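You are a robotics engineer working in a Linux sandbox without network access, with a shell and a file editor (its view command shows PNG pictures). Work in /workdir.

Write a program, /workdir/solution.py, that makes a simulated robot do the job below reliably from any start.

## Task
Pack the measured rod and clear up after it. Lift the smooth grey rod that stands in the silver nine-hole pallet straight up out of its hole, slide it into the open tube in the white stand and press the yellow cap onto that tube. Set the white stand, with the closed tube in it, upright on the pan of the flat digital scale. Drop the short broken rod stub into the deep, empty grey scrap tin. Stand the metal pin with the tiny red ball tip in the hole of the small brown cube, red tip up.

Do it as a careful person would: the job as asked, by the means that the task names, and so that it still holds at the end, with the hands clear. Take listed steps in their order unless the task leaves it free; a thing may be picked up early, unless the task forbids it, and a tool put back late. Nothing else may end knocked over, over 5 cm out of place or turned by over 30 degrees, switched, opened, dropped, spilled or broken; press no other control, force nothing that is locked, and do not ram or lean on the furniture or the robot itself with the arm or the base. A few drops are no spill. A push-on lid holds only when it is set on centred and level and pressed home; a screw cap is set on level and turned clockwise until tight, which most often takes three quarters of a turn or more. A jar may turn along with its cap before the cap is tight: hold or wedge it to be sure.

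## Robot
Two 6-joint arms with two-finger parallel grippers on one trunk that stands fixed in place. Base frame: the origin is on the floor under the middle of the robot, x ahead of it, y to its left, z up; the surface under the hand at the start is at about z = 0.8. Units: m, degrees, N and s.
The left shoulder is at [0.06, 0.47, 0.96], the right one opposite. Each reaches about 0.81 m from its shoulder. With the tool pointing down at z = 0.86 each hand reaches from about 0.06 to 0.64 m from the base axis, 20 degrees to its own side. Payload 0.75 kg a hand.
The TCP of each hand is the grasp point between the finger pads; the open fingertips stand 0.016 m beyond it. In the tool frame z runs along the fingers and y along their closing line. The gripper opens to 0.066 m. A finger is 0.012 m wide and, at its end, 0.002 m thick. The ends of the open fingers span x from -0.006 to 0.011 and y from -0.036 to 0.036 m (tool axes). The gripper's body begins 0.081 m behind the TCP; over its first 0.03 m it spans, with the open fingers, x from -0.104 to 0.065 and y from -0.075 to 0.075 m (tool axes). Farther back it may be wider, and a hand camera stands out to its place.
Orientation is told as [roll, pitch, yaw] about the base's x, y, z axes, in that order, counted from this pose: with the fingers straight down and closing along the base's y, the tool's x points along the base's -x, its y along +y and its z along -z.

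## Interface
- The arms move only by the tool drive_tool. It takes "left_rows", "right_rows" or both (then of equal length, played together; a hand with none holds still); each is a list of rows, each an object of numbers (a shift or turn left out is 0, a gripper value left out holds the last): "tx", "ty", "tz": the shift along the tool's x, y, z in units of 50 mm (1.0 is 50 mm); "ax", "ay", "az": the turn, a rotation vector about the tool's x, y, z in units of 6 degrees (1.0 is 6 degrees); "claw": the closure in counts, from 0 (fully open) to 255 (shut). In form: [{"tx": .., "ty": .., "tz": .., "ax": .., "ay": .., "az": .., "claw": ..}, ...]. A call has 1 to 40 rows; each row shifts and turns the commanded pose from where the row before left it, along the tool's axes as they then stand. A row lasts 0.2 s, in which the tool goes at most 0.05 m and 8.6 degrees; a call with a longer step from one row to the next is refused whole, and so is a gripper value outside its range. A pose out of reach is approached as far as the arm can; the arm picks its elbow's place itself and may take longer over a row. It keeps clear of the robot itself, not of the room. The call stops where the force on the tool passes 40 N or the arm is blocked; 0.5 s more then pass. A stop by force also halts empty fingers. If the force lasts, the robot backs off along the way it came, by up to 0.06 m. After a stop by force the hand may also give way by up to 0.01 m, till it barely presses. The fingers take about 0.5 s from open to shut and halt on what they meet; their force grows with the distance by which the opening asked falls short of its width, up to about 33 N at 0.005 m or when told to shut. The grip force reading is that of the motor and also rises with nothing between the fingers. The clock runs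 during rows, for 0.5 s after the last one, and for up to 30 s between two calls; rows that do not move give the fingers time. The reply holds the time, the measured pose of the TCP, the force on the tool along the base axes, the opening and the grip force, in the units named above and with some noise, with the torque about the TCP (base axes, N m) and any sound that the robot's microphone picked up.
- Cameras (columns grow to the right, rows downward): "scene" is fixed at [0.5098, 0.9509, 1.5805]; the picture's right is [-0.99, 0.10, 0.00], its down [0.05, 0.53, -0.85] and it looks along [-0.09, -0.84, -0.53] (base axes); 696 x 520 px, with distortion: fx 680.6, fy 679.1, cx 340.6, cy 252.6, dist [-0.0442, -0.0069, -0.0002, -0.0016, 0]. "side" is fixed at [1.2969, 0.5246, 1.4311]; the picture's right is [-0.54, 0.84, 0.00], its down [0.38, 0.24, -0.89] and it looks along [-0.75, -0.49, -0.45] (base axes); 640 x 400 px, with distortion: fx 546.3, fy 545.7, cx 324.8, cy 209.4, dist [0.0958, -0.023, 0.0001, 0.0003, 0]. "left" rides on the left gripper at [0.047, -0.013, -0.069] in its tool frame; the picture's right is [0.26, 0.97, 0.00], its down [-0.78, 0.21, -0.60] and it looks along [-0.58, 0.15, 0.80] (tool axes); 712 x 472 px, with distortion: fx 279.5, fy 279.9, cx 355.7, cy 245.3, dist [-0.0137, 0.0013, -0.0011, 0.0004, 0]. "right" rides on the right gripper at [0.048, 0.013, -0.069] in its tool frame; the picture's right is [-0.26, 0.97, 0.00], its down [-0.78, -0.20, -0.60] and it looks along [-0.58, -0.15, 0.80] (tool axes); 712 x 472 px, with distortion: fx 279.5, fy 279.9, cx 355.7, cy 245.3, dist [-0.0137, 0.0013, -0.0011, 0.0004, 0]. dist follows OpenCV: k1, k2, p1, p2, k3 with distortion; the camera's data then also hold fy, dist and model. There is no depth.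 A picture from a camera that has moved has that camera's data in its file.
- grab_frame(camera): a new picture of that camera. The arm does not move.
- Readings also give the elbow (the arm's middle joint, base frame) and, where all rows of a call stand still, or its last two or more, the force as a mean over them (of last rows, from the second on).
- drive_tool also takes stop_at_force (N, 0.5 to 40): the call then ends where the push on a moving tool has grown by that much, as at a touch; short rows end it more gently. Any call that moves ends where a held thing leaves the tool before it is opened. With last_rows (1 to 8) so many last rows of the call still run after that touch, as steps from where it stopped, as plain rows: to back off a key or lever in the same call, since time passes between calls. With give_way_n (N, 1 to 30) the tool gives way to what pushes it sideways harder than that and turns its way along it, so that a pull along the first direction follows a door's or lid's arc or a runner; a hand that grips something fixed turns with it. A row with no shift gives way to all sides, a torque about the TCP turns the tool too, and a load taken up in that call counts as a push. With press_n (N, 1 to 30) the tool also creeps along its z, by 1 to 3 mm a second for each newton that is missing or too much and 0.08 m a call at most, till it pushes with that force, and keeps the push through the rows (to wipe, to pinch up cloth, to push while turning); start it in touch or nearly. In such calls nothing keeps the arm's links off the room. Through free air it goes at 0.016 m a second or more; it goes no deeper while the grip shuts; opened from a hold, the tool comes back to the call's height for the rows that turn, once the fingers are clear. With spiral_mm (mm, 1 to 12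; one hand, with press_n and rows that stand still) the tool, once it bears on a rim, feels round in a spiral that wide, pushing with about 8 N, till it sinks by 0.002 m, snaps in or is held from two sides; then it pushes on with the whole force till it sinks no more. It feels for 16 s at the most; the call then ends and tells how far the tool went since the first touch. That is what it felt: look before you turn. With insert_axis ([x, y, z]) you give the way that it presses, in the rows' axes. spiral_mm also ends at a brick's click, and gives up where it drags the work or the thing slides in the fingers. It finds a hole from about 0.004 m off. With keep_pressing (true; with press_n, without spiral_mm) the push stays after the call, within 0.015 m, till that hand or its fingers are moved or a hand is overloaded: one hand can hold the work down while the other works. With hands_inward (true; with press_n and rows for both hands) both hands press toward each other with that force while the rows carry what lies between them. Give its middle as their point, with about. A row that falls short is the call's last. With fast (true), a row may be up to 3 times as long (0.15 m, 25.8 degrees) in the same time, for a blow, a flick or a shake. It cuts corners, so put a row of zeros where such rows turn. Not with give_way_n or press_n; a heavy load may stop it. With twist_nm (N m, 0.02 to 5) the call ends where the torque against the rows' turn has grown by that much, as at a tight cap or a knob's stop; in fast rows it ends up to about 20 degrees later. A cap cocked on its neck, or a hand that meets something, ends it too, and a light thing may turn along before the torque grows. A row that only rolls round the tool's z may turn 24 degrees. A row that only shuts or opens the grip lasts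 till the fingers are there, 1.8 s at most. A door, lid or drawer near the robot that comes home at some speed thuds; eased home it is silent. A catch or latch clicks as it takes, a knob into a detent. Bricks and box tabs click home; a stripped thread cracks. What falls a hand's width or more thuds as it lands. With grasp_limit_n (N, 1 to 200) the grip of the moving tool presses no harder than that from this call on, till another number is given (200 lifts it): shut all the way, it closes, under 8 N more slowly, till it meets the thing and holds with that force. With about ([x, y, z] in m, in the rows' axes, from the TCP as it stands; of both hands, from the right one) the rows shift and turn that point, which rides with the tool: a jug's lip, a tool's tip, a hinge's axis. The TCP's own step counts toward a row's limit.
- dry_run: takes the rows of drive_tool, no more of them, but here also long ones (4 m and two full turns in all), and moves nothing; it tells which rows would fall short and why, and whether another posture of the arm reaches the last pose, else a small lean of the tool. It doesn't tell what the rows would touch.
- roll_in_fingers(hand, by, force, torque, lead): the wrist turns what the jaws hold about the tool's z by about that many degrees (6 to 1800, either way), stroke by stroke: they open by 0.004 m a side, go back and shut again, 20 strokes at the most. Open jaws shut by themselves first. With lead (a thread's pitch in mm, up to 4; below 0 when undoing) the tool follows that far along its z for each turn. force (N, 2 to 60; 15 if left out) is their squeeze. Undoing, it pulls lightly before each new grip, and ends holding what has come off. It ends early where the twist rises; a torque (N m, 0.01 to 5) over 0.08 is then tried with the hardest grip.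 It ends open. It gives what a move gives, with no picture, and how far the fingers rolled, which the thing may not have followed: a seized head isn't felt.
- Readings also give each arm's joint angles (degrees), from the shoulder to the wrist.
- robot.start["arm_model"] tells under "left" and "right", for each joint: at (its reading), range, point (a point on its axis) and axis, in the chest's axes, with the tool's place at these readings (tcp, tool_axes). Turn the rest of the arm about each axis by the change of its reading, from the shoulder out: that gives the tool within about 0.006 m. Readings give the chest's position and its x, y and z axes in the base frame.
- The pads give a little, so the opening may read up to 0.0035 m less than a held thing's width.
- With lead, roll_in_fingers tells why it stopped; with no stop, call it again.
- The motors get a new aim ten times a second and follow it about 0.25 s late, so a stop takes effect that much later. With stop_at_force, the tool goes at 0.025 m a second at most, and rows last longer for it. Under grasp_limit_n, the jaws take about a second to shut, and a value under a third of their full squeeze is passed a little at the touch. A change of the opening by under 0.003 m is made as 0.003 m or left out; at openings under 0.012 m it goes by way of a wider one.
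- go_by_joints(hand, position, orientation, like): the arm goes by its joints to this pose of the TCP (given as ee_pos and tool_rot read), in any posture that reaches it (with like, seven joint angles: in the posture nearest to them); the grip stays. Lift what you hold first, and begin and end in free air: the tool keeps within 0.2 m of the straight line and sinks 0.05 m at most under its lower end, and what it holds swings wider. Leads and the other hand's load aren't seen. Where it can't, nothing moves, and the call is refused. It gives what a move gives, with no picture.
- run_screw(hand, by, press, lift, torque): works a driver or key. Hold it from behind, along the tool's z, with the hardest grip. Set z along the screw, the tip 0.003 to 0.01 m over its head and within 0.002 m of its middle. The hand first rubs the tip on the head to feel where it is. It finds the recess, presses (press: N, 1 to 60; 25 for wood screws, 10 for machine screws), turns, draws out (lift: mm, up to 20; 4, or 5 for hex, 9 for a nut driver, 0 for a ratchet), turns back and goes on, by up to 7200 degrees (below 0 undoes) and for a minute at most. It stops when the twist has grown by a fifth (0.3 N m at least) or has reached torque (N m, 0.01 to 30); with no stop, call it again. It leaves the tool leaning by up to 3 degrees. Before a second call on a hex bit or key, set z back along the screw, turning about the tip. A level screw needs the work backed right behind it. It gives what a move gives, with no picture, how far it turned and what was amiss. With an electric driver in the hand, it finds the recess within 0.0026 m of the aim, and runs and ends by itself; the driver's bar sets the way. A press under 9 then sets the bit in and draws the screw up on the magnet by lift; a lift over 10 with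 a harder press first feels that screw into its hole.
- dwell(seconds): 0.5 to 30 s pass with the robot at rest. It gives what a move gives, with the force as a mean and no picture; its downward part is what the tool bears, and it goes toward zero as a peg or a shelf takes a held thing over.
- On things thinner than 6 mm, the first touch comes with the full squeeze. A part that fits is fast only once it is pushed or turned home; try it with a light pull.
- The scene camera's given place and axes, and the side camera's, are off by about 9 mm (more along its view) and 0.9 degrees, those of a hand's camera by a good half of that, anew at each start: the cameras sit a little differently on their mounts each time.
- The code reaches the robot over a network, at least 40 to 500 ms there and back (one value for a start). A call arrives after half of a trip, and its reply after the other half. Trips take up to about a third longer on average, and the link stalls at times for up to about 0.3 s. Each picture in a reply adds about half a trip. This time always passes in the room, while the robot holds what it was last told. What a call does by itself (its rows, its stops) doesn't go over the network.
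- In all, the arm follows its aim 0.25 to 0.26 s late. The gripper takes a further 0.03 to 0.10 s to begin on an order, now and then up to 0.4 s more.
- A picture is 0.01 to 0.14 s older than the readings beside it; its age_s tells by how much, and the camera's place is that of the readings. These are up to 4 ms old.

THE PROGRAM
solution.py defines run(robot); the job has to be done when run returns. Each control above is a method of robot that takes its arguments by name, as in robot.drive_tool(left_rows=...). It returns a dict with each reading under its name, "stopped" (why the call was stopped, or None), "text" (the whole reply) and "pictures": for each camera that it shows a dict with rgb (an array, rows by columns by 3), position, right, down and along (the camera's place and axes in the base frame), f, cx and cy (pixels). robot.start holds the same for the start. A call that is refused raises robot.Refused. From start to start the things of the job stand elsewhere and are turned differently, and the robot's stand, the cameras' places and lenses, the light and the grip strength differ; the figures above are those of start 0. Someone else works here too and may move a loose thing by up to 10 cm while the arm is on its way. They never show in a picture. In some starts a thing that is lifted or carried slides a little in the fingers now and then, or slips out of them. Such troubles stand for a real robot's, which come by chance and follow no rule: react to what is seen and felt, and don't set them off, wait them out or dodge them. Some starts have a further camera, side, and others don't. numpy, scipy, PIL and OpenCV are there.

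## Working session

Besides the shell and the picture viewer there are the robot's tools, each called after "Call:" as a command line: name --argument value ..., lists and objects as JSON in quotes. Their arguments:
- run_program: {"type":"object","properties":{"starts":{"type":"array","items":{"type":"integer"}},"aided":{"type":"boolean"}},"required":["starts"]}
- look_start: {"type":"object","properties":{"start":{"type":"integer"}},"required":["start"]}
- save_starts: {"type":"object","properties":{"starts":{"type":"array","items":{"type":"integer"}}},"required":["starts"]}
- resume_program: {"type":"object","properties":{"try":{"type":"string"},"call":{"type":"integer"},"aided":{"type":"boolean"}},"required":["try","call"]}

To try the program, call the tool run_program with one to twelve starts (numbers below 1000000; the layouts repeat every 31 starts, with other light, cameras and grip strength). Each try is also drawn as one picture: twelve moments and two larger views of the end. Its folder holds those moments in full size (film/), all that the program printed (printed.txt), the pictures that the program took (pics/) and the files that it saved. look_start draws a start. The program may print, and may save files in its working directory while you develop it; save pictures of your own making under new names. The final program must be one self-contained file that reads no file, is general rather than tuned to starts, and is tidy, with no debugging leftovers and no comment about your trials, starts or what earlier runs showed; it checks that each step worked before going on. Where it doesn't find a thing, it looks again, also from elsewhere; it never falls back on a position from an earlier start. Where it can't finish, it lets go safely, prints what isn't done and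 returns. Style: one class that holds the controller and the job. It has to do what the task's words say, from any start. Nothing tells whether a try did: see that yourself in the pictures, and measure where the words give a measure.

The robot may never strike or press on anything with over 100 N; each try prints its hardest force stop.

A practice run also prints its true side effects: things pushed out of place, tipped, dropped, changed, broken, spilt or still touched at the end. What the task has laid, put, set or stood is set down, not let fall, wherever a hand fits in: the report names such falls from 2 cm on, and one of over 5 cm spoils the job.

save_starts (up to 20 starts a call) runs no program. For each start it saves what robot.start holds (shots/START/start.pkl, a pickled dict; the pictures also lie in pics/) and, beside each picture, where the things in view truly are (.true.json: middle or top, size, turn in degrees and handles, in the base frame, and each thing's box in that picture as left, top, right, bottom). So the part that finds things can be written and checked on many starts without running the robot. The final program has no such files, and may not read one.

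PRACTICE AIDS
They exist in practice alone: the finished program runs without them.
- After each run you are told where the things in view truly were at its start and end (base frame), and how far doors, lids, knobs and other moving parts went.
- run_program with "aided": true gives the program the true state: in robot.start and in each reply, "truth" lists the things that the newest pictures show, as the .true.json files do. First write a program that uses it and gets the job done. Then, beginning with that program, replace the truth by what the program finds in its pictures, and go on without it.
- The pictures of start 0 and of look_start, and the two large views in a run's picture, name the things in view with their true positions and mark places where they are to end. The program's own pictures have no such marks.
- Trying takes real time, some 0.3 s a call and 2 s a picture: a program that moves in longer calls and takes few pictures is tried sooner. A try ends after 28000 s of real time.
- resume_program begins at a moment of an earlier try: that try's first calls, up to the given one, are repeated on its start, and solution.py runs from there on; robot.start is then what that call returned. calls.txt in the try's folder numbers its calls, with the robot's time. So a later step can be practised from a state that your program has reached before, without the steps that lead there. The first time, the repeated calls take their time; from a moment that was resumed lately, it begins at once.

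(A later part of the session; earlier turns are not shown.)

```bash
cd /workdir; cat src/50_move.py
```

```text
    # ------------------------------------------------------------ moving

    def joints(self, hand):
        return backward(self.links[hand], read_pose(self.reply, hand))

    def gap(self, hand):
        return 1000 * self.reply[hand + "_finger_gap"]

    def joints_for(self, hand, pose, least_bend=20 * DEG):
        """The readings at which a hand truly has a pose."""
        arm = self.nodes[hand + " arm"]
        as_read = invert(self.nodes[hand + " base"].pose @ arm.pose) @ pose @ invert(self.nodes[hand].pose)
        return backward(self.links[hand], as_read, least_bend) - arm.offsets

    def aim_at(self, hand, pose):
        """Note a new command, and how it winds up the joints."""
        change = backward(self.links[hand], pose) - backward(self.links[hand], self.command[hand])
        self.windup[hand] = np.clip(self.windup[hand] + change, -STICK, STICK)
        self.command[hand] = pose

    def drive(self, hand, aims, gap=None, **options):
        """Command a hand through poses, as the robot reads them; gap also sets the fingers."""
        poses = [self.command[hand]]
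        for aim in aims:
            origin = poses[-1]
            step = to_step(invert(origin) @ aim)
            count = 1 + int(max(length(step[:3]) / 48, length(step[3:]) / (8.3 * DEG)))
            poses += [origin @ from_step(step * (index + 1) / count) for index in range(count)]
        poses = poses[1:] + poses[-1:]
        for begin in range(0, len(poses), 40):
            rows = []
            for pose in poses[begin:begin + 40]:
                row = to_step(invert(self.command[hand]) @ pose) / np.repeat([50, 6 * DEG], 3)
                rows.append(dict(zip(("tx", "ty", "tz", "ax", "ay", "az"), row.tolist())))
                self.aim_at(hand, pose)
            if gap is not None:
                rows[len(rows) // 3]["claw"] = round(255 * (1 - min(gap, OPEN) / OPEN))
            began = self.reply["t"]
            self.reply = self.robot.drive_tool(**{hand + "_rows": rows}, **options)
            self.windup[hand] *= np.exp(-np.clip(self.reply["t"] - began - 0.2 * (len(rows) - 2), 0.5, 3) / CREEP)
            self.assume({hand: self.joints(hand)})
            self.snapped |= "snap" in self.reply.get("heard", "")
            if self.reply["stopped"]:
                self.command[hand], self.windup[hand] = read_pose(self.reply, hand), SAG.copy()
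                break
        for name in self.riders(hand)[:1]:
            if self.gap(hand) < SHAPES[name].width - 5:
                self.attach(name, None)
                self.nodes[name].known = False
                self.drive(hand, [], OPENINGS[name])
                raise RuntimeError(f"the {name} slipped out of the fingers")
        return not self.reply["stopped"]

    def follow(self, hand, path, gap=None, afresh=False):
        """Drive through joint readings, leading each joint by what its friction holds back."""
        last, windup = self.joints(hand), self.windup[hand]
        lead = -SAG if afresh else backward(self.links[hand], self.command[hand]) - last - windup
        aims = []
        for joints in path:
            eagerness = np.minimum(np.abs(joints - last) / NOTICE, 1)
            windup = windup + (np.sign(joints - last) * STICK - windup) * eagerness
            aims.append(forward(self.links[hand], joints + lead + windup)[0])
            last = joints
        return self.drive(hand, aims, gap)

    def line(self, start, end, stride):
        """Poses along the straight way between two others."""
        step = to_step(invert(start) @ end)
        count = int(np.ceil(max(length(step[:3]) / stride, length(step[3:]) / (5 * DEG)) - 1e-6))
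        return [start @ from_step(step * (index + 1) / count) for index in range(count)]

    def glide(self, hand, goal, gap=None, stride=12):
        return self.follow(hand, [self.joints_for(hand, pose) for pose in self.line(self.pose(hand), goal, stride)], gap)

    def miss(self, hand, goal, point):
        """The way from a point of the hand to where the pose goal would put it."""
        return carry(goal, point) - carry(self.pose(hand), point)

    def steer(self, hand, goal, point=PAD, within=1.2):
        """Correct the hand until the readings show it at a pose nearby."""
        for _ in range(8):
            step = to_step(invert(self.pose(hand)) @ goal)
            if length(self.miss(hand, goal, point) * [1, 1, 0.5]) < within and length(step[3:]) < 1.2 * DEG:
                return True
            if not self.glide(hand, self.pose(hand) @ from_step(step * (1 if length(step[:3]) > 4 else 0.8))):
                break
        return False

    def nudge(self, hand, move):
        """Shift the command without turning it, in short rows, which the arm follows most evenly."""
        shares = np.linspace(0, 1, 2 + int(length(move) / 2))[1:]
        return self.drive(hand, [shift(*share * move) @ self.command[hand] for share in shares])

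    def slide(self, hand, goal, way, stride, point=PAD, give=20.0, within=0.5):
        """Move a point of the hand along a line to its goal, a stride at a time.

        Ends there, or where the command has gone on by give while the hand stays. Gives the distance left.
        """
        left = least = self.miss(hand, goal, point) @ way
        owed, begun = 0.0, False
        while left > within and owed < give:
            ahead = np.clip(0.8 * left, 0.8, stride)
            if begun:
                moved = self.nudge(hand, ahead * way + 0.55 * (self.miss(hand, goal, point) - left * way))
            else:
                moved = begun = self.glide(hand, shift(*min(ahead, 4) * way) @ self.pose(hand))
            left = self.miss(hand, goal, point) @ way
            least, owed = (left, 0.0) if left < least - 0.5 * max(ahead, owed) else (least, owed + ahead)
            if not moved or "snap" in self.reply.get("heard", ""):
                break
        return left

    def rise(self, hand, height):
        return self.slide(hand, shift(z=height + 2) @ self.pose(hand), UP, 7, give=30, within=2) < 4

    def relax(self, hand):
        """Take the push off whatever the hand bears on."""
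        self.drive(hand, [forward(self.links[hand], self.joints(hand) - SAG)[0]])
        self.windup[hand] = np.zeros(6)

    def relief(self, hand):
        """A map, in cm, of the heights that a hand and its load have to keep."""
        heights = np.full((120, 200), 45.0 if self.riders(hand) else CRUISE)
        points = self.skin(self.others(hand))
        np.maximum.at(heights, tuple((points[:, :2] // 10 + [20, 100]).astype(int).T), points[:, 2] + 25)
        heights = cv2.dilate(heights, cv2.getStructuringElement(cv2.MORPH_ELLIPSE, (9, 9)))
        return lambda places: heights[tuple((places[:, :2] // 10 + [20, 100]).astype(int).T)]

    def travel(self, hand, goal, gap=None):
        """Go to a pose by way of a level at which the hand and its load pass over everything."""
        palm = [(x, y, -81) for x in np.linspace(-104, 65, 5) for y in np.linspace(-75, 75, 5)]
        bulk = np.vstack([body.points for body in fingers(OPEN) + PALM] + [palm, self.skin(self.riders(hand), hand)])
        start, arm, relief = self.pose(hand), self.nodes[hand + " arm"], self.relief(hand)
        here, there = self.joints_for(hand, start), self.joints_for(hand, goal)
        count = 2 + int(max(np.abs(there - here).max() / (6 * DEG), length((goal - start)[:3, 3]) / 35))
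        poses = [self.pose(hand + " base") @ arm.pose @ forward(self.links[hand], joints + arm.offsets)[0]
                 for joints in np.linspace(here, there, count)]
        if "stand" in self.riders(hand):
            # The stand is kept upright all the way.
            poses = [pose @ turn(*np.cross(up, pose[2, :3])) for pose, up in zip(poses, np.linspace(start, goal, count)[:, 2, :3])]
        level = max(pose[2, 3] + (relief(points := carry(pose, bulk)) - points[:, 2]).max() for pose in poses)
        poses = [shift(z=max(0, level - pose[2, 3])) @ pose for pose in poses]
        bend = min(42 * DEG, here[2] - 12 * DEG, there[2] - 12 * DEG)
        path = self.line(start, poses[0], 25) + poses + poses[-1:] + self.line(poses[-1], goal, 22)
        return self.follow(hand, paced([here] + [self.joints_for(hand, pose, bend) for pose in path]), gap, afresh=True)

    def park(self, hand):
        side = np.sign(self.links[hand][0, 1])
        rest = shift(290, 430 * side, 270) @ pointing(0, 0)
        for _ in range(3):
            if length((rest - self.pose(hand))[:3, 3]) > 40:
                self.travel(hand, rest)

    def go(self, hand, goal, gap=None):
        """Travel to a pose, with the other hand out of the way."""
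        self.park(HANDS[1 - HANDS.index(hand)])
        require(any(self.travel(hand, goal, gap) for _ in range(6)), f"the {hand} arm was stopped on its way")

    # ------------------------------------------------------------ choosing poses

    def skin(self, names, origin=None):
        """Points on the surfaces of things."""
        return np.vstack([np.zeros((0, 3))] + [carry(self.pose(name, origin), SHAPES[name].skin) for name in names])

    def crowding(self, pose, gap, obstacles):
        """A cost that grows as a hand comes near the bench, the walls or points of other things."""
        near = carry(invert(pose), obstacles)
        near = near[(np.abs(near[:, :2]) < [130, 100]).all(1) & (near[:, 2] < 40)]
        cost = 0.0
        for bodies, margin in ((fingers(gap), 3), (PALM, 6)):
            corners = carry(pose, np.vstack([body.points for body in bodies]))
            room = min([outside(body.planes, near).min(initial=99) for body in bodies]
                       + [2 * corners[:, 2].min(), 590 - np.abs(corners[:, 1]).max(), corners[:, 0].min() - 175])
            cost += 4 * np.exp((margin - room) / (1.5 * margin)) + TIGHT * (room < margin) if room > margin - 4 else np.inf
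        return cost

    def viewpoints(self, hand, point, distance):
        """Poses, with their costs, from which a hand's camera sees a point clear of the fingers and their load."""
        sight_line = unit(np.array([0.45 if self.riders(hand) else 0.0, -0.45, 1.0]))
        back = shift(*-carry(self.pose(hand + " camera", hand), distance * sight_line))
        obstacles, load, relief = self.skin(self.others(hand)), self.skin(self.riders(hand), hand), self.relief(hand)
        views = []
        for heading in np.arange(-180, 180, 30) * DEG:
            for lean in np.array([-25, -10, 5, 20, 40]) * DEG:
                pose = shift(*point) @ pointing(heading, lean) @ back
                cost = strain(self.joints_for(hand, pose)) + 2 * lean ** 2
                if cost < 5 and (relief(points := carry(pose, load)) < points[:, 2]).all():
                    views.append((cost + self.crowding(shift(z=-25) @ pose, OPEN + 30, obstacles), pose))
        return [view for view in views if view[0] < 5]

    # ------------------------------------------------------------ searching

    def lookers(self):
        """The hands whose cameras may go and look; while one carries a thing, the other stays out of its way."""
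        return [hand for hand in HANDS if self.riders(hand)] or HANDS

    def look_from(self, hand, pose, *watched):
        self.go(hand, pose, None if self.riders(hand) else OPEN)
        return self.look(hand, *watched)

    def look_at(self, point, distance, earlier=(), watched=(), hands=None, along=np.zeros(3)):
        """A list with a picture of a point, from another side than the earlier ones or along a line, if one can be had."""
        views = []
        for hand in hands or self.lookers():
            for cost, pose in self.viewpoints(hand, point, distance):
                camera = pose @ self.nodes[hand + " camera"].pose
                cost += sum(4 * np.exp(-length(camera[:3, 3] - old.eye) / 70) for old in earlier)
                cost -= 10 * abs(unit(camera[:3, 3] - point) @ along)
                cost -= sum(6 * self.marks_in_sight(self.lenses[hand], name, invert(camera) @ self.pose(name))[1]
                            for name in watched)
                views.append((cost + length((pose - self.pose(hand))[:3, 3]) / 400, hand, pose))
        return [self.look_from(*min(views, key=first)[1:], *watched)] if views else []

    def confirm(self, name, along=np.zeros(3)):
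        """Look from up to three sides for a thing about where the model has it. Gives the picture that shows it."""
        pictures = []
        for distance in (210, 240, 290):
            pictures += self.look_at(self.middle(name), distance, pictures, [name], along=along)
            if pictures and name in pictures[-1].seen:
                return pictures[-1]
        return None

    def sweep(self, name):
        """Yields pictures, each of which uncovers the most of the places that a thing may have got to."""
        cells = np.array([[*place, self.support(place) + 5] for place in grid(*map(np.arange, *WORK_AREA, (20, 20)))])
        odds = np.exp(-length(cells[:, :2] - self.middle(name)[:2]) / 80)
        views = []
        for hand, place in itertools.product(self.lookers(), grid(*map(np.linspace, *WORK_AREA, (5, 8)), 0)):
            for cost, pose in self.viewpoints(hand, place, 290 - 50 * self.searches[name]):
                lens, bench = self.lenses[hand], invert(pose @ self.nodes[hand + " camera"].pose)
                points = carry(bench, cells)
                gain = in_sight(lens, points, self.blockers(lens, name, bench)) * np.minimum(330 / length(points), 1) ** 5
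                views.append(Record(hand=hand, pose=pose, gain=gain, liking=np.exp(-0.05 * cost)))
        while views:
            view = max(views, key=lambda each: each.liking * each.gain @ odds)
            odds *= 1 - 0.7 * view.gain
            views = [other for other in views if length((other.pose - view.pose)[:3, 3]) > 70]
            yield self.look_from(view.hand, view.pose)

    def search(self, name):
        """Look for a thing around the place where it last was, and on all over the bench; check a find from close by."""
        require(self.searches[name] < 2, f"the {name} was not found")
        sweep, pictures = self.sweep(name), []
        for count in (4, 3, 4, 5, 0):
            self.nodes[name].known = False
            pictures += itertools.islice(sweep, count)
            if self.find(pictures, name):
                close = []
                for distance in (190, 220, 250):
                    close += self.look_at(self.middle(name), distance, close, [name])
                    if sum(picture.fits[name].match - 0.5 for picture in close if name in picture.fits) > 0.52:
                        return
                pictures += close
        self.nodes[name].known = False
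        self.searches[name] += 1
        raise RuntimeError(f"the {name} was not found")

    def need(self, *names):
        """Search for those of the things, and of the ones that carry them, whose places aren't known."""
        for name in names:
            for each in self.lineage(name):
                if not self.nodes[each].known:
                    self.search(each)

    def relocate(self, name):
        """Look for a thing that a picture failed to show: where it should be, with its carrier, and on its own."""
        carrier = self.lineage(name)[0]
        if self.confirm(name):
            return
        if carrier != name and not self.confirm(carrier):
            self.search(carrier)
            if self.confirm(name):
                return
        self.search(name)

    def shows(self, picture, name):
        """Whether a picture bears out a thing's place; a weak match needs its carrier not to be missing."""
        carrier = self.lineage(name)[0]
        return name in picture.seen and (picture.fits[name].match > 0.75 or carrier in picture.seen or carrier not in picture.fits)

    def approach(self, hand, name, pose, gap=None):
        """Go to a pose (a function of the model) near a thing, and make sure that the thing is still there."""
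        self.go(hand, pose(), gap)
        if not self.shows(self.look(hand, name, *self.riders(hand)[:1]), name):
            before = self.top(name)
            self.relocate(name)
            require(length(self.top(name) - before) < 15, f"the {name} has been moved")
            self.go(hand, pose(), gap)

    def watch(self, hand, name):
        """Look again at a thing that a hand is close to, and at what the hand holds."""
        held = self.riders(hand)[:1]
        fits = self.look(hand, name, *held).fits
        for each in [name] + held:
            matches = [fits[part].match for part in self.lineage(each) if part in fits]
            require(max(matches, default=1) > 0.4, f"the {each} is not where it was")

    def novelty(self, hand, pose, name):
        """How much a picture of a thing from a pose would tell about the arm."""
        arm = self.nodes[hand + " arm"]
        present, arm.joints = arm.joints, self.joints_for(hand, pose)
        steps = self.relative(hand + " camera", name)[1] / spread(0.4, 0.6, 0.2, 0.1)[:, None]
        arm.joints = present
        return np.linalg.slogdet(np.eye(6) + steps @ self.covariance @ steps.T)[1]

    def calibrate(self, hand, names, distances):
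        """Look at things from the postures that tell most about the arm's and the camera's errors."""
        pictures = []
        for distance in distances:
            views = [(self.novelty(hand, pose, name) - 0.5 * cost, pose) for name in names if self.nodes[name].known
                     for cost, pose in self.viewpoints(hand, self.top(name), distance)]
            if views:
                self.go(hand, max(views, key=first)[1], OPEN)
                pictures.append(self.look(hand))
        return pictures

    def survey(self):
        """Find the pallet, calibrate the right arm on it, find the other things and calibrate the left arm."""
        pictures = []
        for place in SURVEY:
            new = self.look_at([*place, 0], 340, hands=["right"])
            pictures += new
            if new and "pallet" not in self.known() and self.find(new, "pallet"):
                pictures += self.calibrate("right", ["pallet"], (260, 260, 240))
        self.need("pallet")
        for name in SHAPES:
            if name not in self.known():
                self.find(pictures, name)
        pictures += self.calibrate("right", ["pallet", "stand", "cube"], (190, 190, 170))
        self.need("scale")
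        pictures += self.look_at(self.top("scale"), 330, hands=["left"])
        self.album = pictures + self.calibrate("left", ["scale", "tin"], (280, 240, 200))
        self.homes = {name: self.middle(name) for name in self.known()}
```

```bash
cd /workdir; cat src/60_job.py src/90_run.py
```

```text
    # ------------------------------------------------------------ handling

    def round_grips(self, name):
        """The grips on a round thing as it rests, each with the pose of the hand in the thing's axes."""
        pose, thing, heights = self.pose(name), SHAPES[name], HOLDS[name].heights
        floor = carry(pose, thing.solids[0].points)[:, 2].min()
        if abs(pose[2, 2]) > 0.95:
            heights = [heights[0] if pose[2, 2] > 0 else thing.top - heights[0]]
            angles = grid(range(0, 360, 15), 0, range(5, 55, 5)) * DEG
        else:
            angles = grid(np.arctan2(pose[1, 2], pose[0, 2]) / DEG + [0, 180], range(-24, 25, 12), range(-55, 60, 5)) * DEG
        grips = []
        for height, (heading, roll, lean), gap in itertools.product(heights, angles, (OPENINGS[name], thing.width + 9)):
            hand = shift(*carry(pose, height * UP)) @ turn(z=heading) @ turn(x=roll) @ pointing(0, lean) @ shift(*-PAD)
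            # Close to the floor, a thing is taken with the very tips of the fingers.
            sunk = floor + 1 + abs(roll) * gap / 2 - carry(hand, TOES)[:, 2].min()
            grips.append(Record(pose=invert(pose) @ hand @ shift(z=min(0, sunk / hand[2, 2])), height=height, gap=gap,
                                cost=lean ** 2 + 80 * roll ** 2 + 2 * (gap < OPENINGS[name])))
        return grips

    def grips(self, name):
        """The grips on a thing. The stand is taken by its long sides, a little behind the tube."""
        if name != "stand":
            return self.round_grips(name)
        return [Record(pose=turn(z=end) @ shift(-back, 0, height) @ pointing(0, lean * DEG) @ shift(*-PAD),
                       gap=OPENINGS[name], cost=((lean - 35) / 20) ** 2 + ((back - 12) / 10) ** 2 + (height - 26) / 4)
                for end, lean, back, height in grid((0, np.pi), range(35, 60, 5), (15, 22, 30), (26, 36))]

    def apt_grips(self, name):
        """Those of the grips with which a thing can be brought into its seat."""
        if name not in SEATS:
            return self.grips(name)
        hold, grips = HOLDS[name], self.grips(name)
        for grip in grips:
            lean = np.arctan2(-grip.pose[2, 0], -grip.pose[2, 2]) / DEG
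            grip.cost += ((lean - hold.lean) / 15) ** 2 + ((grip.height - hold.heights[0]) / 10) ** 2
        return [grip for grip in grips if grip.cost < 13 and grip.height > hold.heights[0] - 13]

    def round_goals(self, name, height):
        """For a grip: a cost and the hand's poses (upright and tipped) with the thing's foot at a height in its seat."""
        def goals(grip):
            poses = [shift(*self.top(TARGETS[name])[:2], height) @ turn(z=yaw * DEG) @ grip for yaw in range(0, 360, 15)]
            return [(0, pose, pose @ shift(z=-15) @ turn(y=ROUTES[name][0][2] * DEG)) for pose in poses]

        return goals

    def resting_goals(self, name):
        """The same for setting a thing down on the bare bench, between the other things and toward its target."""
        obstacles = KDTree(self.skin(self.others(name))[:, :2])
        corners = [self.pose(other)[:2, 3] for other in self.others(name) if self.nodes[other].parent is None]
        places = [place for ends in itertools.combinations(corners, 2) for place in np.linspace(*ends, 13)]
        places = np.reshape([place for place in places if self.support(place) == 0], (-1, 2))
        rests = []
        for rest, yaw in itertools.product([UPRIGHT] if name == "stand" else [UPRIGHT, LYING], range(0, 360, 30)):
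            pose = turn(z=yaw * DEG) @ resting(name, rest, 6)
            rooms = obstacles.query(places[:, None] + carry(pose, SHAPES[name].skin[::3])[:, :2])[0].min(1)
            # A thing that has to lie is handiest with its top toward the robot.
            costs = 200 / (rooms + 1) + length(places - self.top(TARGETS[name])[:2]) / 70 + lies(pose) * (5 + 3 * pose[0, 2])
            rests += [(costs[best], shift(*places[best]) @ pose) for best in np.argsort(costs)[:40:13] if rooms[best] > 10]
        return lambda grip: [(cost, pose @ turn(z=-np.arctan2(grip[1, 2], grip[0, 2])) @ grip) for cost, pose in rests]

    def best_goal(self, hand, name, goals):
        """The cost and the pose of the best among goals for a hand that carries a thing."""
        obstacles = self.skin(self.others(name))
        ranked = [(cost + max(clumsiness(self.joints_for(hand, pose)) for pose in poses), poses) for cost, *poses in goals]
        best = np.inf, None
        for cost, poses in sorted(ranked, key=first):
            if cost >= best[0]:
                break
            cost += max(self.crowding(pose, OPENINGS[name], obstacles) for pose in poses)
            best = min(best, (cost, poses[0]), key=first)
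        return best

    def plan(self, name, grips, goals):
        """Choose the hand and the grip that best take a thing to one of its goals. Where none can, the hand is None."""
        start, obstacles = self.pose(name), self.skin(self.others(name))
        picks = [(grip.cost + clumsiness(self.joints_for(hand, start @ grip.pose)), hand, grip)
                 for hand in HANDS for grip in grips]
        best, weighed = Record(cost=np.inf, hand=None), 0
        for cost, hand, grip in sorted(picks, key=first):
            if cost >= best.cost or weighed > 100:
                break
            cost += self.crowding(shift(z=3 * lies(start)) @ start @ grip.pose, grip.gap, obstacles)
            if cost < best.cost:
                cost += self.best_goal(hand, name, goals(grip.pose))[0]
                weighed += cost < TIGHT
            if cost < best.cost:
                best = Record(cost=cost, hand=hand, grip=grip)
        return best

    def apt_plan(self, name, goals):
        """The plan that takes a thing to its target; of a rod that lies, either end may become the top."""
        plan = self.plan(name, self.apt_grips(name), goals)
        if name == "rod" and lies(self.pose(name)):
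            before = self.snapshot()
            self.reverse(name)
            other = self.plan(name, self.apt_grips(name), goals)
            if other.cost < plan.cost:
                return other
            self.restore(before)
        return plan

    def pick(self, name, plan, lift):
        """Take a thing and lift it straight up. Gives the hand that holds it."""
        require(plan.hand, f"no hand can take the {name}")
        hand, grip = plan.hand, plan.grip

        def above(height):
            return shift(z=height) @ self.pose(name) @ grip.pose

        clear = max(30, self.skin([name])[:, 2].max() + 30 - above(0)[2, 3])
        self.approach(hand, name, lambda: above(clear), grip.gap)
        self.steer(hand, above(clear - 10), within=2)
        self.slide(hand, above(9), -UP, 8, within=3)
        self.watch(hand, name)
        if lies(self.pose(name)):
            self.slide(hand, above(3), -UP, 3, give=6, within=1)
            reached = self.slide(hand, above(-4), -UP, 1.5, give=3) < 7
            # Fingers that close on a slant have to keep bearing down, to stay on the floor.
            if abs(self.pose(hand)[2, 1]) < 0.1:
                self.relax(hand)
        else:
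            reached = self.slide(hand, above(0), -UP, 3, give=10, within=1) < 3
        require(reached, f"the fingers did not get down to the {name}")
        self.drive(hand, [], 0)
        if not -4 < self.gap(hand) - SHAPES[name].width < 2:
            self.drive(hand, [], grip.gap)
            raise RuntimeError(f"the fingers missed the {name}")
        self.centre_in_hand(hand, name)
        self.look(hand)
        require(self.rise(hand, lift), f"the {name} did not come up")
        return hand

    def take(self, name, goals, lift):
        """Pick up a thing, unless it is held already. One that lies too awkwardly is set down anew instead."""
        if self.nodes[name].parent not in HANDS:
            self.put_down()
            plan = self.apt_plan(name, goals)
            if plan.cost > TIGHT:
                self.relocate(name)
                plan = self.apt_plan(name, goals)
                detour = self.plan(name, self.grips(name), self.resting_goals(name))
                if detour.cost + TIGHT / 2 < plan.cost:
                    self.pick(name, detour, lift)
                    self.put_down()
                    raise RuntimeError(f"the {name} had to be set down anew for a better grip")
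            self.pick(name, plan, lift)
        return self.nodes[name].parent

    def centre_in_hand(self, hand, name):
        """The shut fingers have drawn a thing's axis into the plane between them."""
        self.attach(name, hand)
        self.loosen(name, np.array([0.5, 3, 0.5, 3 * DEG, 0.7 * DEG, 3 * DEG]), self.pose(hand))
        view = self.nodes[name].pose
        points = np.array([[0, 0, 0], UP * SHAPES[name].top] + [[50, 0, 0]] * (SHAPES[name].period > 0))
        slopes = np.c_[np.tile(view[1, :3], (len(points), 1)), np.cross(points, view[1, :3])] / 0.3
        self.correct(hand, name, Record(view=view, weight=slopes.T @ slopes, pull=slopes.T @ carry(view, points)[:, 1] / -0.3))

    def foot(self, name):
        """Where a held thing's foot is in the hand."""
        return self.nodes[name].pose[:3, 3]

    def aiming(self, hand, name, goals):
        """Choose how a hand holds a thing over its target.

        Gives a function for the hand's pose by the height of the thing's foot, its offset and a turn about it.
        """
        target = TARGETS[name]
        goal = self.best_goal(hand, name, goals(self.pose(hand, name)))[1]
        require(goal is not None, f"the {target} is out of reach")
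        seat = shift(*-self.top(target)) @ goal @ self.pose(name, hand)

        def aim(height, offset=np.zeros(3), tip=np.zeros(3)):
            foot = (self.top(target) + seat[:3, 3]) * [1, 1, 0] + height * UP + offset
            return shift(*foot) @ turn(*tip) @ frame(seat[:3, :3]) @ self.pose(hand, name)

        return aim

    def enter(self, hand, name, aim):
        """Lead the held thing past the rim of its seat and right it; gives whether it went in."""
        route, target = ROUTES[name], TARGETS[name]
        rim = SHAPES[target].top
        way = unit(aim(rim)[:3, :3] @ (self.foot(name) - self.nodes[hand + " camera"].pose[:3, 3]) * [1, 1, 0])

        def at(past, over, tip):
            return aim(rim + over, past * way, np.cross(UP, way) * tip * DEG)

        def height():
            return self.pose(name)[2, 3] - rim

        self.steer(hand, at(*route[0]), self.foot(name), 1.5)
        if name == "rod":
            # The long rod turns in the fingers at the least touch. Here its foot stands out against the white tube.
            self.unsettle(name, 0.4)
            self.watch(hand, target)
        self.slide(hand, at(*route[1]), direction(at(*route[0]), at(*route[1])), 3, self.foot(name), 10, 1.5)
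        self.watch(hand, target)
        for before, after in zip(route[1:], route[2:]):
            if height() > before[1] + 5.5:
                break
            if after[2] == before[2]:
                self.slide(hand, at(*after), direction(at(*before), at(*after)), 1.5, self.foot(name), 5, 0.7)
            else:
                self.glide(hand, at(*after), stride=1)
            if name == "cap" and self.snapped:
                return True
        self.watch(hand, target)
        if target in SEATS:
            self.seat(target)
        if height() < 0.6 * route[-1][1]:
            return True
        self.rise(hand, route[0][1] - height())
        self.watch(hand, target)
        return False

    def insert(self, name, goals, lift):
        """Take a thing to its seat and into its mouth. Gives the hand, and its pose by the height of the foot."""
        target = TARGETS[name]
        hand = self.take(name, goals, lift)
        aim = self.aiming(hand, name, goals)
        self.approach(hand, target, lambda: aim(SHAPES[target].top + ROUTES[name][0][1] + 14))
        require(any(self.enter(hand, name, aim) for _ in range(3)), f"the {name} did not get past the rim of the {target}")
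        return hand, aim

    def release(self, hand, name, retreat):
        """Let go of a thing, and draw the hand away."""
        self.relax(hand)
        self.attach(name, None)
        self.loosen(name, spread(1.5, 3, 2, 1))
        self.drive(hand, [], OPENINGS[name])
        self.glide(hand, shift(z=retreat) @ self.pose(hand) @ shift(z=-retreat / 2))

    def check(self, hand, name):
        """Look at a thing that a hand has just let go of."""
        if not self.shows(self.look(hand, name), name):
            self.relocate(name)

    def put_down(self):
        """Set whatever a hand holds down on the bench."""
        for hand in HANDS:
            for name in self.riders(hand)[:1]:
                goal = self.best_goal(hand, name, self.resting_goals(name)(self.pose(hand, name)))[1]
                require(goal is not None, f"there is no room to put the {name} down")
                self.go(hand, shift(z=25) @ goal)
                self.steer(hand, shift(z=12) @ goal, within=3)
                self.slide(hand, goal, -UP, 5, within=2)
                self.slide(hand, shift(z=-20) @ goal, -UP, 2, give=5)
                rest = shift(z=-6) @ goal @ self.pose(name, hand)
                self.release(hand, name, 50)
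                self.put(name, None, rest, spread(0.3, 0.3, 0.3, 0.3))
                self.unsettle(name, 0.5)
                self.check(hand, name)

    # ------------------------------------------------------------ the steps

    def pack_rod(self):
        self.need("rod", "stand", "tube")
        hand, aim = self.insert("rod", self.round_goals("rod", 28), 26)
        toe = carry(self.pose(hand), TOES)[:, 2].min()
        low = max(TUBE_FLOOR, self.pose("rod")[2, 3] - toe + TUBE_TOP + 3)
        self.slide(hand, aim(low), -UP, 10, self.foot("rod"), give=14, within=2)
        require(self.pose("rod")[2, 3] < STAND_TOP + 15, "the rod stuck in the tube")
        self.release(hand, "rod", 30)
        self.seat("rod")
        self.check(hand, "rod")

    def orient_cap(self):
        """Look at an end of the cap: the open one is darker inside than on its rim."""
        if picture := self.confirm("cap", self.pose("cap")[:3, 2]):
            view = self.pose("cap", picture.camera)
            top_shows = view[:3, 2] @ carry(view, UP * CAP_HEIGHT / 2) < 0
            rings = np.array([circle(radius, z=CAP_HEIGHT * top_shows) for radius in (10.7, 7.5)])
            rim, inside = sample(picture, linear_light, project(picture, carry(view, rings)))[..., 0]
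            if (np.mean(inside < 0.8 * rim) > 0.5) == top_shows:
                self.reverse("cap")

    def cap_tube(self):
        self.need("cap", "rod")
        if self.nodes["cap"].parent is None:
            self.orient_cap()
        goals = self.round_goals("cap", TUBE_TOP)
        if self.nodes["cap"].parent == "tube" and self.pose("cap")[2, 3] < TUBE_TOP - 2.5:
            hand = self.take("cap", goals, 0)
        else:
            hand = self.insert("cap", goals, 5)[0]
        push = self.top("tube") - 19 * UP - self.pose("cap")[:3, 3]
        self.slide(hand, shift(*push) @ self.pose(hand), -UP, 3, self.foot("cap"), give=45)
        self.presses += 1
        self.release(hand, "cap", 30)
        self.seat("cap")
        self.check(hand, "cap")

    def scale_in_view(self):
        """Whether the scene camera sees the scale where the model has it."""
        fit = self.observe(self.photograph("scene"), "scale")
        return bool(fit) and fit.match >= MATCH

    def weigh_stand(self):
        def goals(grip):
            pan = self.pose("scale") @ PAN
            return [((x * x + y * y) / 20 ** 2 + 2 * np.sin(2 * yaw * DEG) ** 2, pan @ shift(x, y) @ turn(z=yaw * DEG) @ grip)
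                    for x in (-20, -10, 0) for y in (-20, -10, 0, 10, 20) for yaw in range(0, 360, 15)]

        self.put_down()
        self.need("cap", "scale")
        self.relocate("scale")
        self.park("left")
        watched = self.scale_in_view()
        hand = self.take("stand", goals, 8)
        aim = self.aiming(hand, "stand", goals)
        self.go(hand, aim(SCALE_TOP + 30))
        # The stand hides most of the scale from the hand's own camera.
        require("scale" in self.look(hand, "stand").seen or not watched or self.scale_in_view(), "the scale has been moved")
        self.steer(hand, aim(SCALE_TOP + 16), self.foot("stand"), 3)
        self.slide(hand, aim(SCALE_TOP + 4), -UP, 5, self.foot("stand"), within=2)
        self.slide(hand, aim(SCALE_TOP - 10), -UP, 3, self.foot("stand"), give=8)
        require(abs(self.pose("stand")[2, 3] - SCALE_TOP) < 8, "the stand did not come to rest on the pan")
        self.release(hand, "stand", 65)
        self.seat("tube")
        self.check(hand, "stand")

    def scrap_stub(self):
        def goals(_):
            return [((height - 55) / 5, self.pose("tin") @ shift(z=height) @ pointing(heading * DEG, lean * DEG) @ shift(-2))
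                    for height in (55, 65, 75) for heading in range(0, 360, 30) for lean in (0, 15, 30)]

        self.need("stub", "tin")
        hand = self.take("stub", goals, 5)
        aim = self.aiming(hand, "stub", goals)
        low = (self.best_goal(hand, "stub", goals(None))[1] @ self.pose("stub", hand))[2, 3]
        self.approach(hand, "tin", lambda: aim(TIN_TOP + 30))
        self.steer(hand, aim(TIN_TOP + 10), self.foot("stub"), 3)
        require(self.slide(hand, aim(low), -UP, 12, within=3) < 12, "the stub did not get down into the tin")
        self.put("stub", None, self.pose("tin") @ resting("stub", LYING, TIN_FLOOR), np.zeros(6))
        self.nodes["stub"].known = False
        self.drive(hand, [], 22)
        self.glide(hand, shift(z=50) @ self.pose(hand))
        pictures = []
        for distance in (170, 200, 230, 180, 210):
            pictures += self.look_at(self.top("tin"), distance, pictures[-1:], ["tin", "stub"])
            if len(pictures) > 1 and self.find(pictures, "stub", [(LYING, TIN_FLOOR), (UPRIGHT, TIN_FLOOR)]):
                return
        self.search("stub")

    def stand_pin(self):
        self.need("pin", "cube")
        hand = self.insert("pin", self.round_goals("pin", CUBE_FLOOR + 5), 8)[0]
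        down = shift(z=CUBE_FLOOR + 1 - self.pose("pin")[2, 3])
        self.slide(hand, down @ self.pose(hand), -UP, 5, self.foot("pin"), give=10, within=1.5)
        require(self.pose("pin")[2, 3] < CUBE_TOP - 15, "the pin stuck in the cube")
        self.release(hand, "pin", 45)
        self.seat("pin")
        self.check(hand, "pin")

    def done(self, name):
        """Whether a thing has been seen in its final place."""
        if name not in self.known():
            return False
        node = self.nodes[name]
        if name == "stub":
            return self.support(self.top(name)) == TIN_FLOOR
        if name == "stand":
            place = invert(PAN) @ self.pose(name, "scale")
            return length(place[:2, 3]) < 36 and abs(place[2, 3]) < 4 and tilt(place) < 4 * DEG
        fast = name != "cap" or self.snapped or self.presses >= 3
        return fast and node.parent == SEATS[name][0] and node.pose[2, 3] < SEATS[name][1] + 2

    def attempt(self, step, name=None):
        """Carry out a step until it has got a thing to its place, or else until it has run through once.

        After every three setbacks, what is in hand is set down and taken anew.
        """
        for count in range(ATTEMPTS):
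            if self.done(name):
                break
            try:
                if count % 3 == 0:
                    self.put_down()
                step()
                if name is None:
                    break
            except (RuntimeError, self.robot.Refused) as setback:
                print(f"Setback: {setback}.")
        return self.done(name)

    def withdraw(self):
        self.put_down()
        for hand in HANDS:
            self.park(hand)

    def work(self):
        """Do the steps, look over the packed tube, and make good in a second round what is still amiss."""
        self.attempt(self.survey)
        for last_round in (False, True):
            for name, step in (("rod", self.pack_rod), ("cap", self.cap_tube), ("stand", self.weigh_stand)):
                if not self.attempt(step, name):
                    break
            self.attempt(self.scrap_stub, "stub")
            self.attempt(self.stand_pin, "pin")
            if self.done("stand") and not last_round:
                self.attempt(lambda: self.relocate("cap"))
        self.attempt(self.withdraw)
        for name, target in TARGETS.items():
            if not self.done(name):
                print(f"Not done: the {name} has not been seen in its place at the {target}.")


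def run(robot):
    Packer(robot).work()
```

```bash
cd /workdir; cat dev/exp_rod.py; echo ------; cat dev/wrapper_solution.py; echo -----; cat dev/ent.py; cat dev/build.sh
```

```text
import sys; sys.path[:0]=['/workdir/dev']
from wrap import *
R={'A':[(-20,22,0),(-5,13,0),(-2.5,5.5,0),(1.4,4.5,0),(1.2,-9,0)],'B':[(-20,22,0),(-1.3,13,0),(2.5,-9,0)]}
def body(P):
    P.survey(); P.need("rod","stand","tube"); goals=P.round_goals("rod",28); out=''
    order='ABBAAB' if int(P.robot.start['right_ee_pos'][0]*1e4)%2 else 'BAABBA'
    for k in order:
        job.ROUTES['rod']=R[k]; P.say('ROUTE',k)
        try:
            hand=P.take('rod',goals,26); aim=P.aiming(hand,'rod',goals)
            P.approach(hand,'tube',lambda:aim(TUBE_TOP+36))
            ok=P.enter(hand,'rod',aim)
            if ok: P.rise(hand,22)
        except RuntimeError as e: P.say('SETBACK',e); ok=None
        out+=k+{True:'+',False:'-',None:'?'}[ok]
    print(out)
def run(robot): main(robot,body)
------
import sys; sys.path.insert(0,'/workdir/dev')
from wrap import *
def run(robot): main(robot)
-----
"entries: where the foot is when it reaches the rim (model and truth): ent.py name runs..."
from show import *
import re,os
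name=sys.argv[1]; tgt=TARGETS[name]; rim=SHAPES[tgt].top; rows=[]
for r in sys.argv[2:]:
  for d in sorted(glob.glob('/workdir/runs/%s_*'%r)):
    if not os.path.exists(d+'/calls.pkl'): continue
    run='%d_%s'%(int(r),d.split('start')[1]); L=open(d+'/log.txt').read().split('\n'); C={n:x for n,k,a,x in pickle.load(open(d+'/calls.pkl','rb'))['calls']}
    for i,l in enumerate(L):
        if re.search(r'> enter \w+ '+name,l):
            hand=l.split()[3]; pics=[]; ok=None
            for m in L[i+1:]:
                if ' PIC ' in m: pics.append((int(m.split()[0]),int(m.split()[2])))
                if '< enter' in m or 'SETBACK' in m: ok='True' in m; break
            if name=='rod' and int(r)>=30: pics=pics[1:]
            if len(pics)<2: continue
            P,_=load(run,pics[0][1]); way=unit((P.pose(name)-P.pose(hand+' camera'))[:3,3]*[1,1,0]); B=np.array([way,np.cross(UP,way),UP]); T=[];E=[]
            for n in range(pics[0][0]-1,pics[1][0]):
                if n not in C: continue
                P.reply=C[n]; P.assume({hand:P.joints(hand)}); t=true_centres(C[n].get('truth')); T.append(B@(P.pose(name)[:3,3]-P.top(tgt)))
                if name in t and tgt in t and T[-1][2]>1.5: E.append(B@((t[name]-t[tgt])-(centre(P,name)-centre(P,tgt))))
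            T=np.array(T); e=np.mean(E,0) if E else np.zeros(3); k=np.argmax(T[:,2]+e[2]<0.6); k=k or len(T)-1
            f=np.clip((T[k-1,2]+e[2])/(T[k-1,2]-T[k,2]+1e-6),0,1); at=T[k-1]+f*(T[k]-T[k-1])
            rows.append([ok,*at[:2],*e]); 
            if not ok or os.environ.get('ALL'): print(run,pics[0][0],'+' if ok else '-','model at rim %.1f %.1f'%tuple(at[:2]),'err %.1f %.1f %.1f'%tuple(e),'sum %.1f %.1f'%tuple(at[:2]+e[:2]))
R=np.array(rows,float); R=np.c_[R,R[:,1:3]+R[:,3:5]]
for s in (1,0): print(s,(R[:,0]==s).sum(),R[R[:,0]==s,1:].mean(0).round(2),R[R[:,0]==s,1:].std(0).round(2))
#!/bin/sh
cd /workdir && cat src/*.py > job.py && python3 -c "import job"
```

```bash
cd /workdir/dev; ALL=1 ./py ent.py rod 031; cat ent2.py stall.py
```

```text
31_47 71 + model at rim 1.2 0.8 err -0.6 -0.3 -0.1 sum 0.7 0.4
31_47 107 - model at rim 0.9 0.2 err -0.6 -0.6 -0.3 sum 0.3 -0.4
31_47 142 + model at rim 1.0 0.6 err -0.3 0.1 -0.2 sum 0.7 0.6
31_47 176 - model at rim 2.3 -0.3 err 0.1 0.1 -0.3 sum 2.4 -0.2
31_47 210 - model at rim 1.9 0.8 err -0.4 0.0 -0.1 sum 1.5 0.9
31_47 244 + model at rim 1.2 -0.0 err -1.5 0.1 0.1 sum -0.3 0.1
31_56 70 - model at rim 4.4 0.5 err -0.9 -0.6 0.2 sum 3.5 -0.1
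31_56 103 - model at rim 2.2 0.2 err -1.3 -0.7 -0.0 sum 0.9 -0.5
31_56 139 - model at rim 2.5 0.1 err -0.2 -0.1 0.3 sum 2.3 0.0
31_56 176 + model at rim 0.2 0.0 err -0.5 -0.7 0.4 sum -0.4 -0.7
31_56 207 + model at rim 1.8 0.3 err -0.8 -0.4 0.5 sum 0.9 -0.1
31_56 237 + model at rim 1.4 -0.2 err -0.7 -0.4 0.3 sum 0.7 -0.7
31_57 74 + model at rim -0.2 0.1 err -0.5 -0.3 -0.2 sum -0.7 -0.2
31_57 107 - model at rim 2.2 0.9 err -0.3 -0.2 -0.1 sum 1.9 0.6
31_57 143 - model at rim 2.7 0.3 err -0.3 -0.0 -0.4 sum 2.4 0.3
31_57 179 + model at rim 0.0 -0.3 err -0.8 -0.0 -0.4 sum -0.8 -0.3
31_57 214 + model at rim 1.3 0.6 err -1.1 -0.2 -0.6 sum 0.2 0.4
31_57 247 - model at rim 2.0 -0.5 err -0.3 -0.3 -0.5 sum 1.7 -0.8
31_64 72 + model at rim 1.0 -0.1 err -0.4 -0.5 -0.0 sum 0.5 -0.6
31_64 105 + model at rim 2.1 0.5 err -0.5 -0.5 -0.6 sum 1.7 0.1
31_64 141 - model at rim 1.9 0.5 err -0.5 -0.6 -0.5 sum 1.5 -0.1
31_64 178 - model at rim 0.8 0.6 err -0.6 0.2 -0.5 sum 0.1 0.8
31_64 209 + model at rim 0.1 -0.8 err -1.0 -0.2 -0.3 sum -0.8 -1.0
31_64 240 - model at rim 2.9 -0.6 err -0.4 0.1 -0.5 sum 2.5 -0.4
31_69 74 - model at rim 1.5 -0.4 err 0.2 -0.4 0.4 sum 1.7 -0.8
31_69 109 - model at rim -0.6 -1.3 err 0.2 0.1 -0.1 sum -0.4 -1.2
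31_69 141 - model at rim 1.9 0.3 err -1.0 -0.3 -0.1 sum 0.9 -0.1
31_69 173 - model at rim 0.3 -0.6 err -0.4 0.2 0.2 sum -0.1 -0.4
31_69 207 + model at rim 0.7 -0.3 err -0.4 -0.2 0.3 sum 0.3 -0.5
31_69 242 - model at rim -3.6 -0.1 err -0.8 -0.3 0.2 sum -4.4 -0.4
1 13 [ 0.91  0.08 -0.7  -0.27 -0.06  0.21 -0.19] [0.68 0.44 0.32 0.23 0.35 0.74 0.48]
0 17 [ 1.55  0.04 -0.45 -0.2  -0.13  1.11 -0.17] [1.69 0.55 0.4  0.28 0.29 1.71 0.54]
"offset from the route line by step: ent2.py name runs..."
from show import *
import re,os
name=sys.argv[1]; tgt=TARGETS[name]; rows=[]
for r in sys.argv[2:]:
  for d in sorted(glob.glob('/workdir/runs/%s_*'%r)):
    if not os.path.exists(d+'/calls.pkl'): continue
    route=np.array(eval(re.search(r'ROUTES = (\{.*?\n\})',open(d+'/job_used.py').read(),re.S).group(1))[name])
    run='%d_%s'%(int(r),d.split('start')[1]); L=open(d+'/log.txt').read().split('\n'); C={n:x for n,k,a,x in pickle.load(open(d+'/calls.pkl','rb'))['calls']}
    for i,l in enumerate(L):
        if re.search(r'> enter \w+ '+name,l):
            hand=l.split()[3]; pics=[]; ok=None
            for m in L[i+1:]:
                if ' PIC ' in m: pics.append((int(m.split()[0]),int(m.split()[2])))
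                if '< enter' in m or 'SETBACK' in m: ok='True' in m; break
            if name=='rod' and int(r)>=30: pics=pics[1:]
            if len(pics)<2: continue
            P,_=load(run,pics[0][1]); way=unit((P.pose(name)-P.pose(hand+' camera'))[:3,3]*[1,1,0]); B=np.array([way,np.cross(UP,way),UP]); T=[]
            for n in range(pics[0][0]-1,pics[1][0]):
                if n not in C: continue
                P.reply=C[n]; P.assume({hand:P.joints(hand)}); t=B@(P.pose(name)[:3,3]-P.top(tgt))
                if T and T[-1][2]<0.5: break
                T.append([t[0],t[1],t[2]])
            rows.append(T)
            if os.environ.get('ALL'): print(run,'+' if ok else '-','rel %3.0f'%((np.arctan2(way[1],way[0])-P.joints(hand)[0])/DEG),' '.join('(%.1f %.1f %.1f)'%tuple(t) for t in T))
for k in range(14):
    A=np.array([T[k] for T in rows if len(T)>k])
    if len(A)>2: print(k,len(A),A.mean(0).round(2),A.std(0).round(2))
"pictures before and at the end of entries: stall.py name run..."
from show import *
import re,os
name=sys.argv[1]; tgt=TARGETS[name]; ims=[]; z=int(os.environ.get("Z",5)); w=int(sys.argv[2])
for run in sys.argv[3:]:
    L=open(rundir(run)+'/log.txt').read().split('\n')
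    for i,l in enumerate(L):
        if re.search(r'> enter \w+ '+name,l):
            pics=[]
            for m in L[i+1:]:
                if ' PIC ' in m: pics.append(int(m.split()[2]))
                if '< enter' in m or 'SETBACK' in m: ok='True' in m; break
            if len(pics)<2: continue
            if ok and os.environ.get("MISS"): continue
            for q in pics[int(os.environ.get("FROM",1)):int(os.environ.get("TO",2))]:
              P,pic=load(run,q); im=overlay(P,pic,pic.rgb,z,None); c=project(pic,P.pose(name,pic.camera)[:3,3]).astype(int).clip(w)
              ims.append(lab(im[(c[1]-w)*z:(c[1]+w)*z,(c[0]-w)*z:(c[0]+w)*z].copy(),'%s:%d%s'%(run,q,'+' if ok else '-')))
sheet(ims,int(os.environ.get("COLS",8)),'/workdir/dev/m0.png')
```

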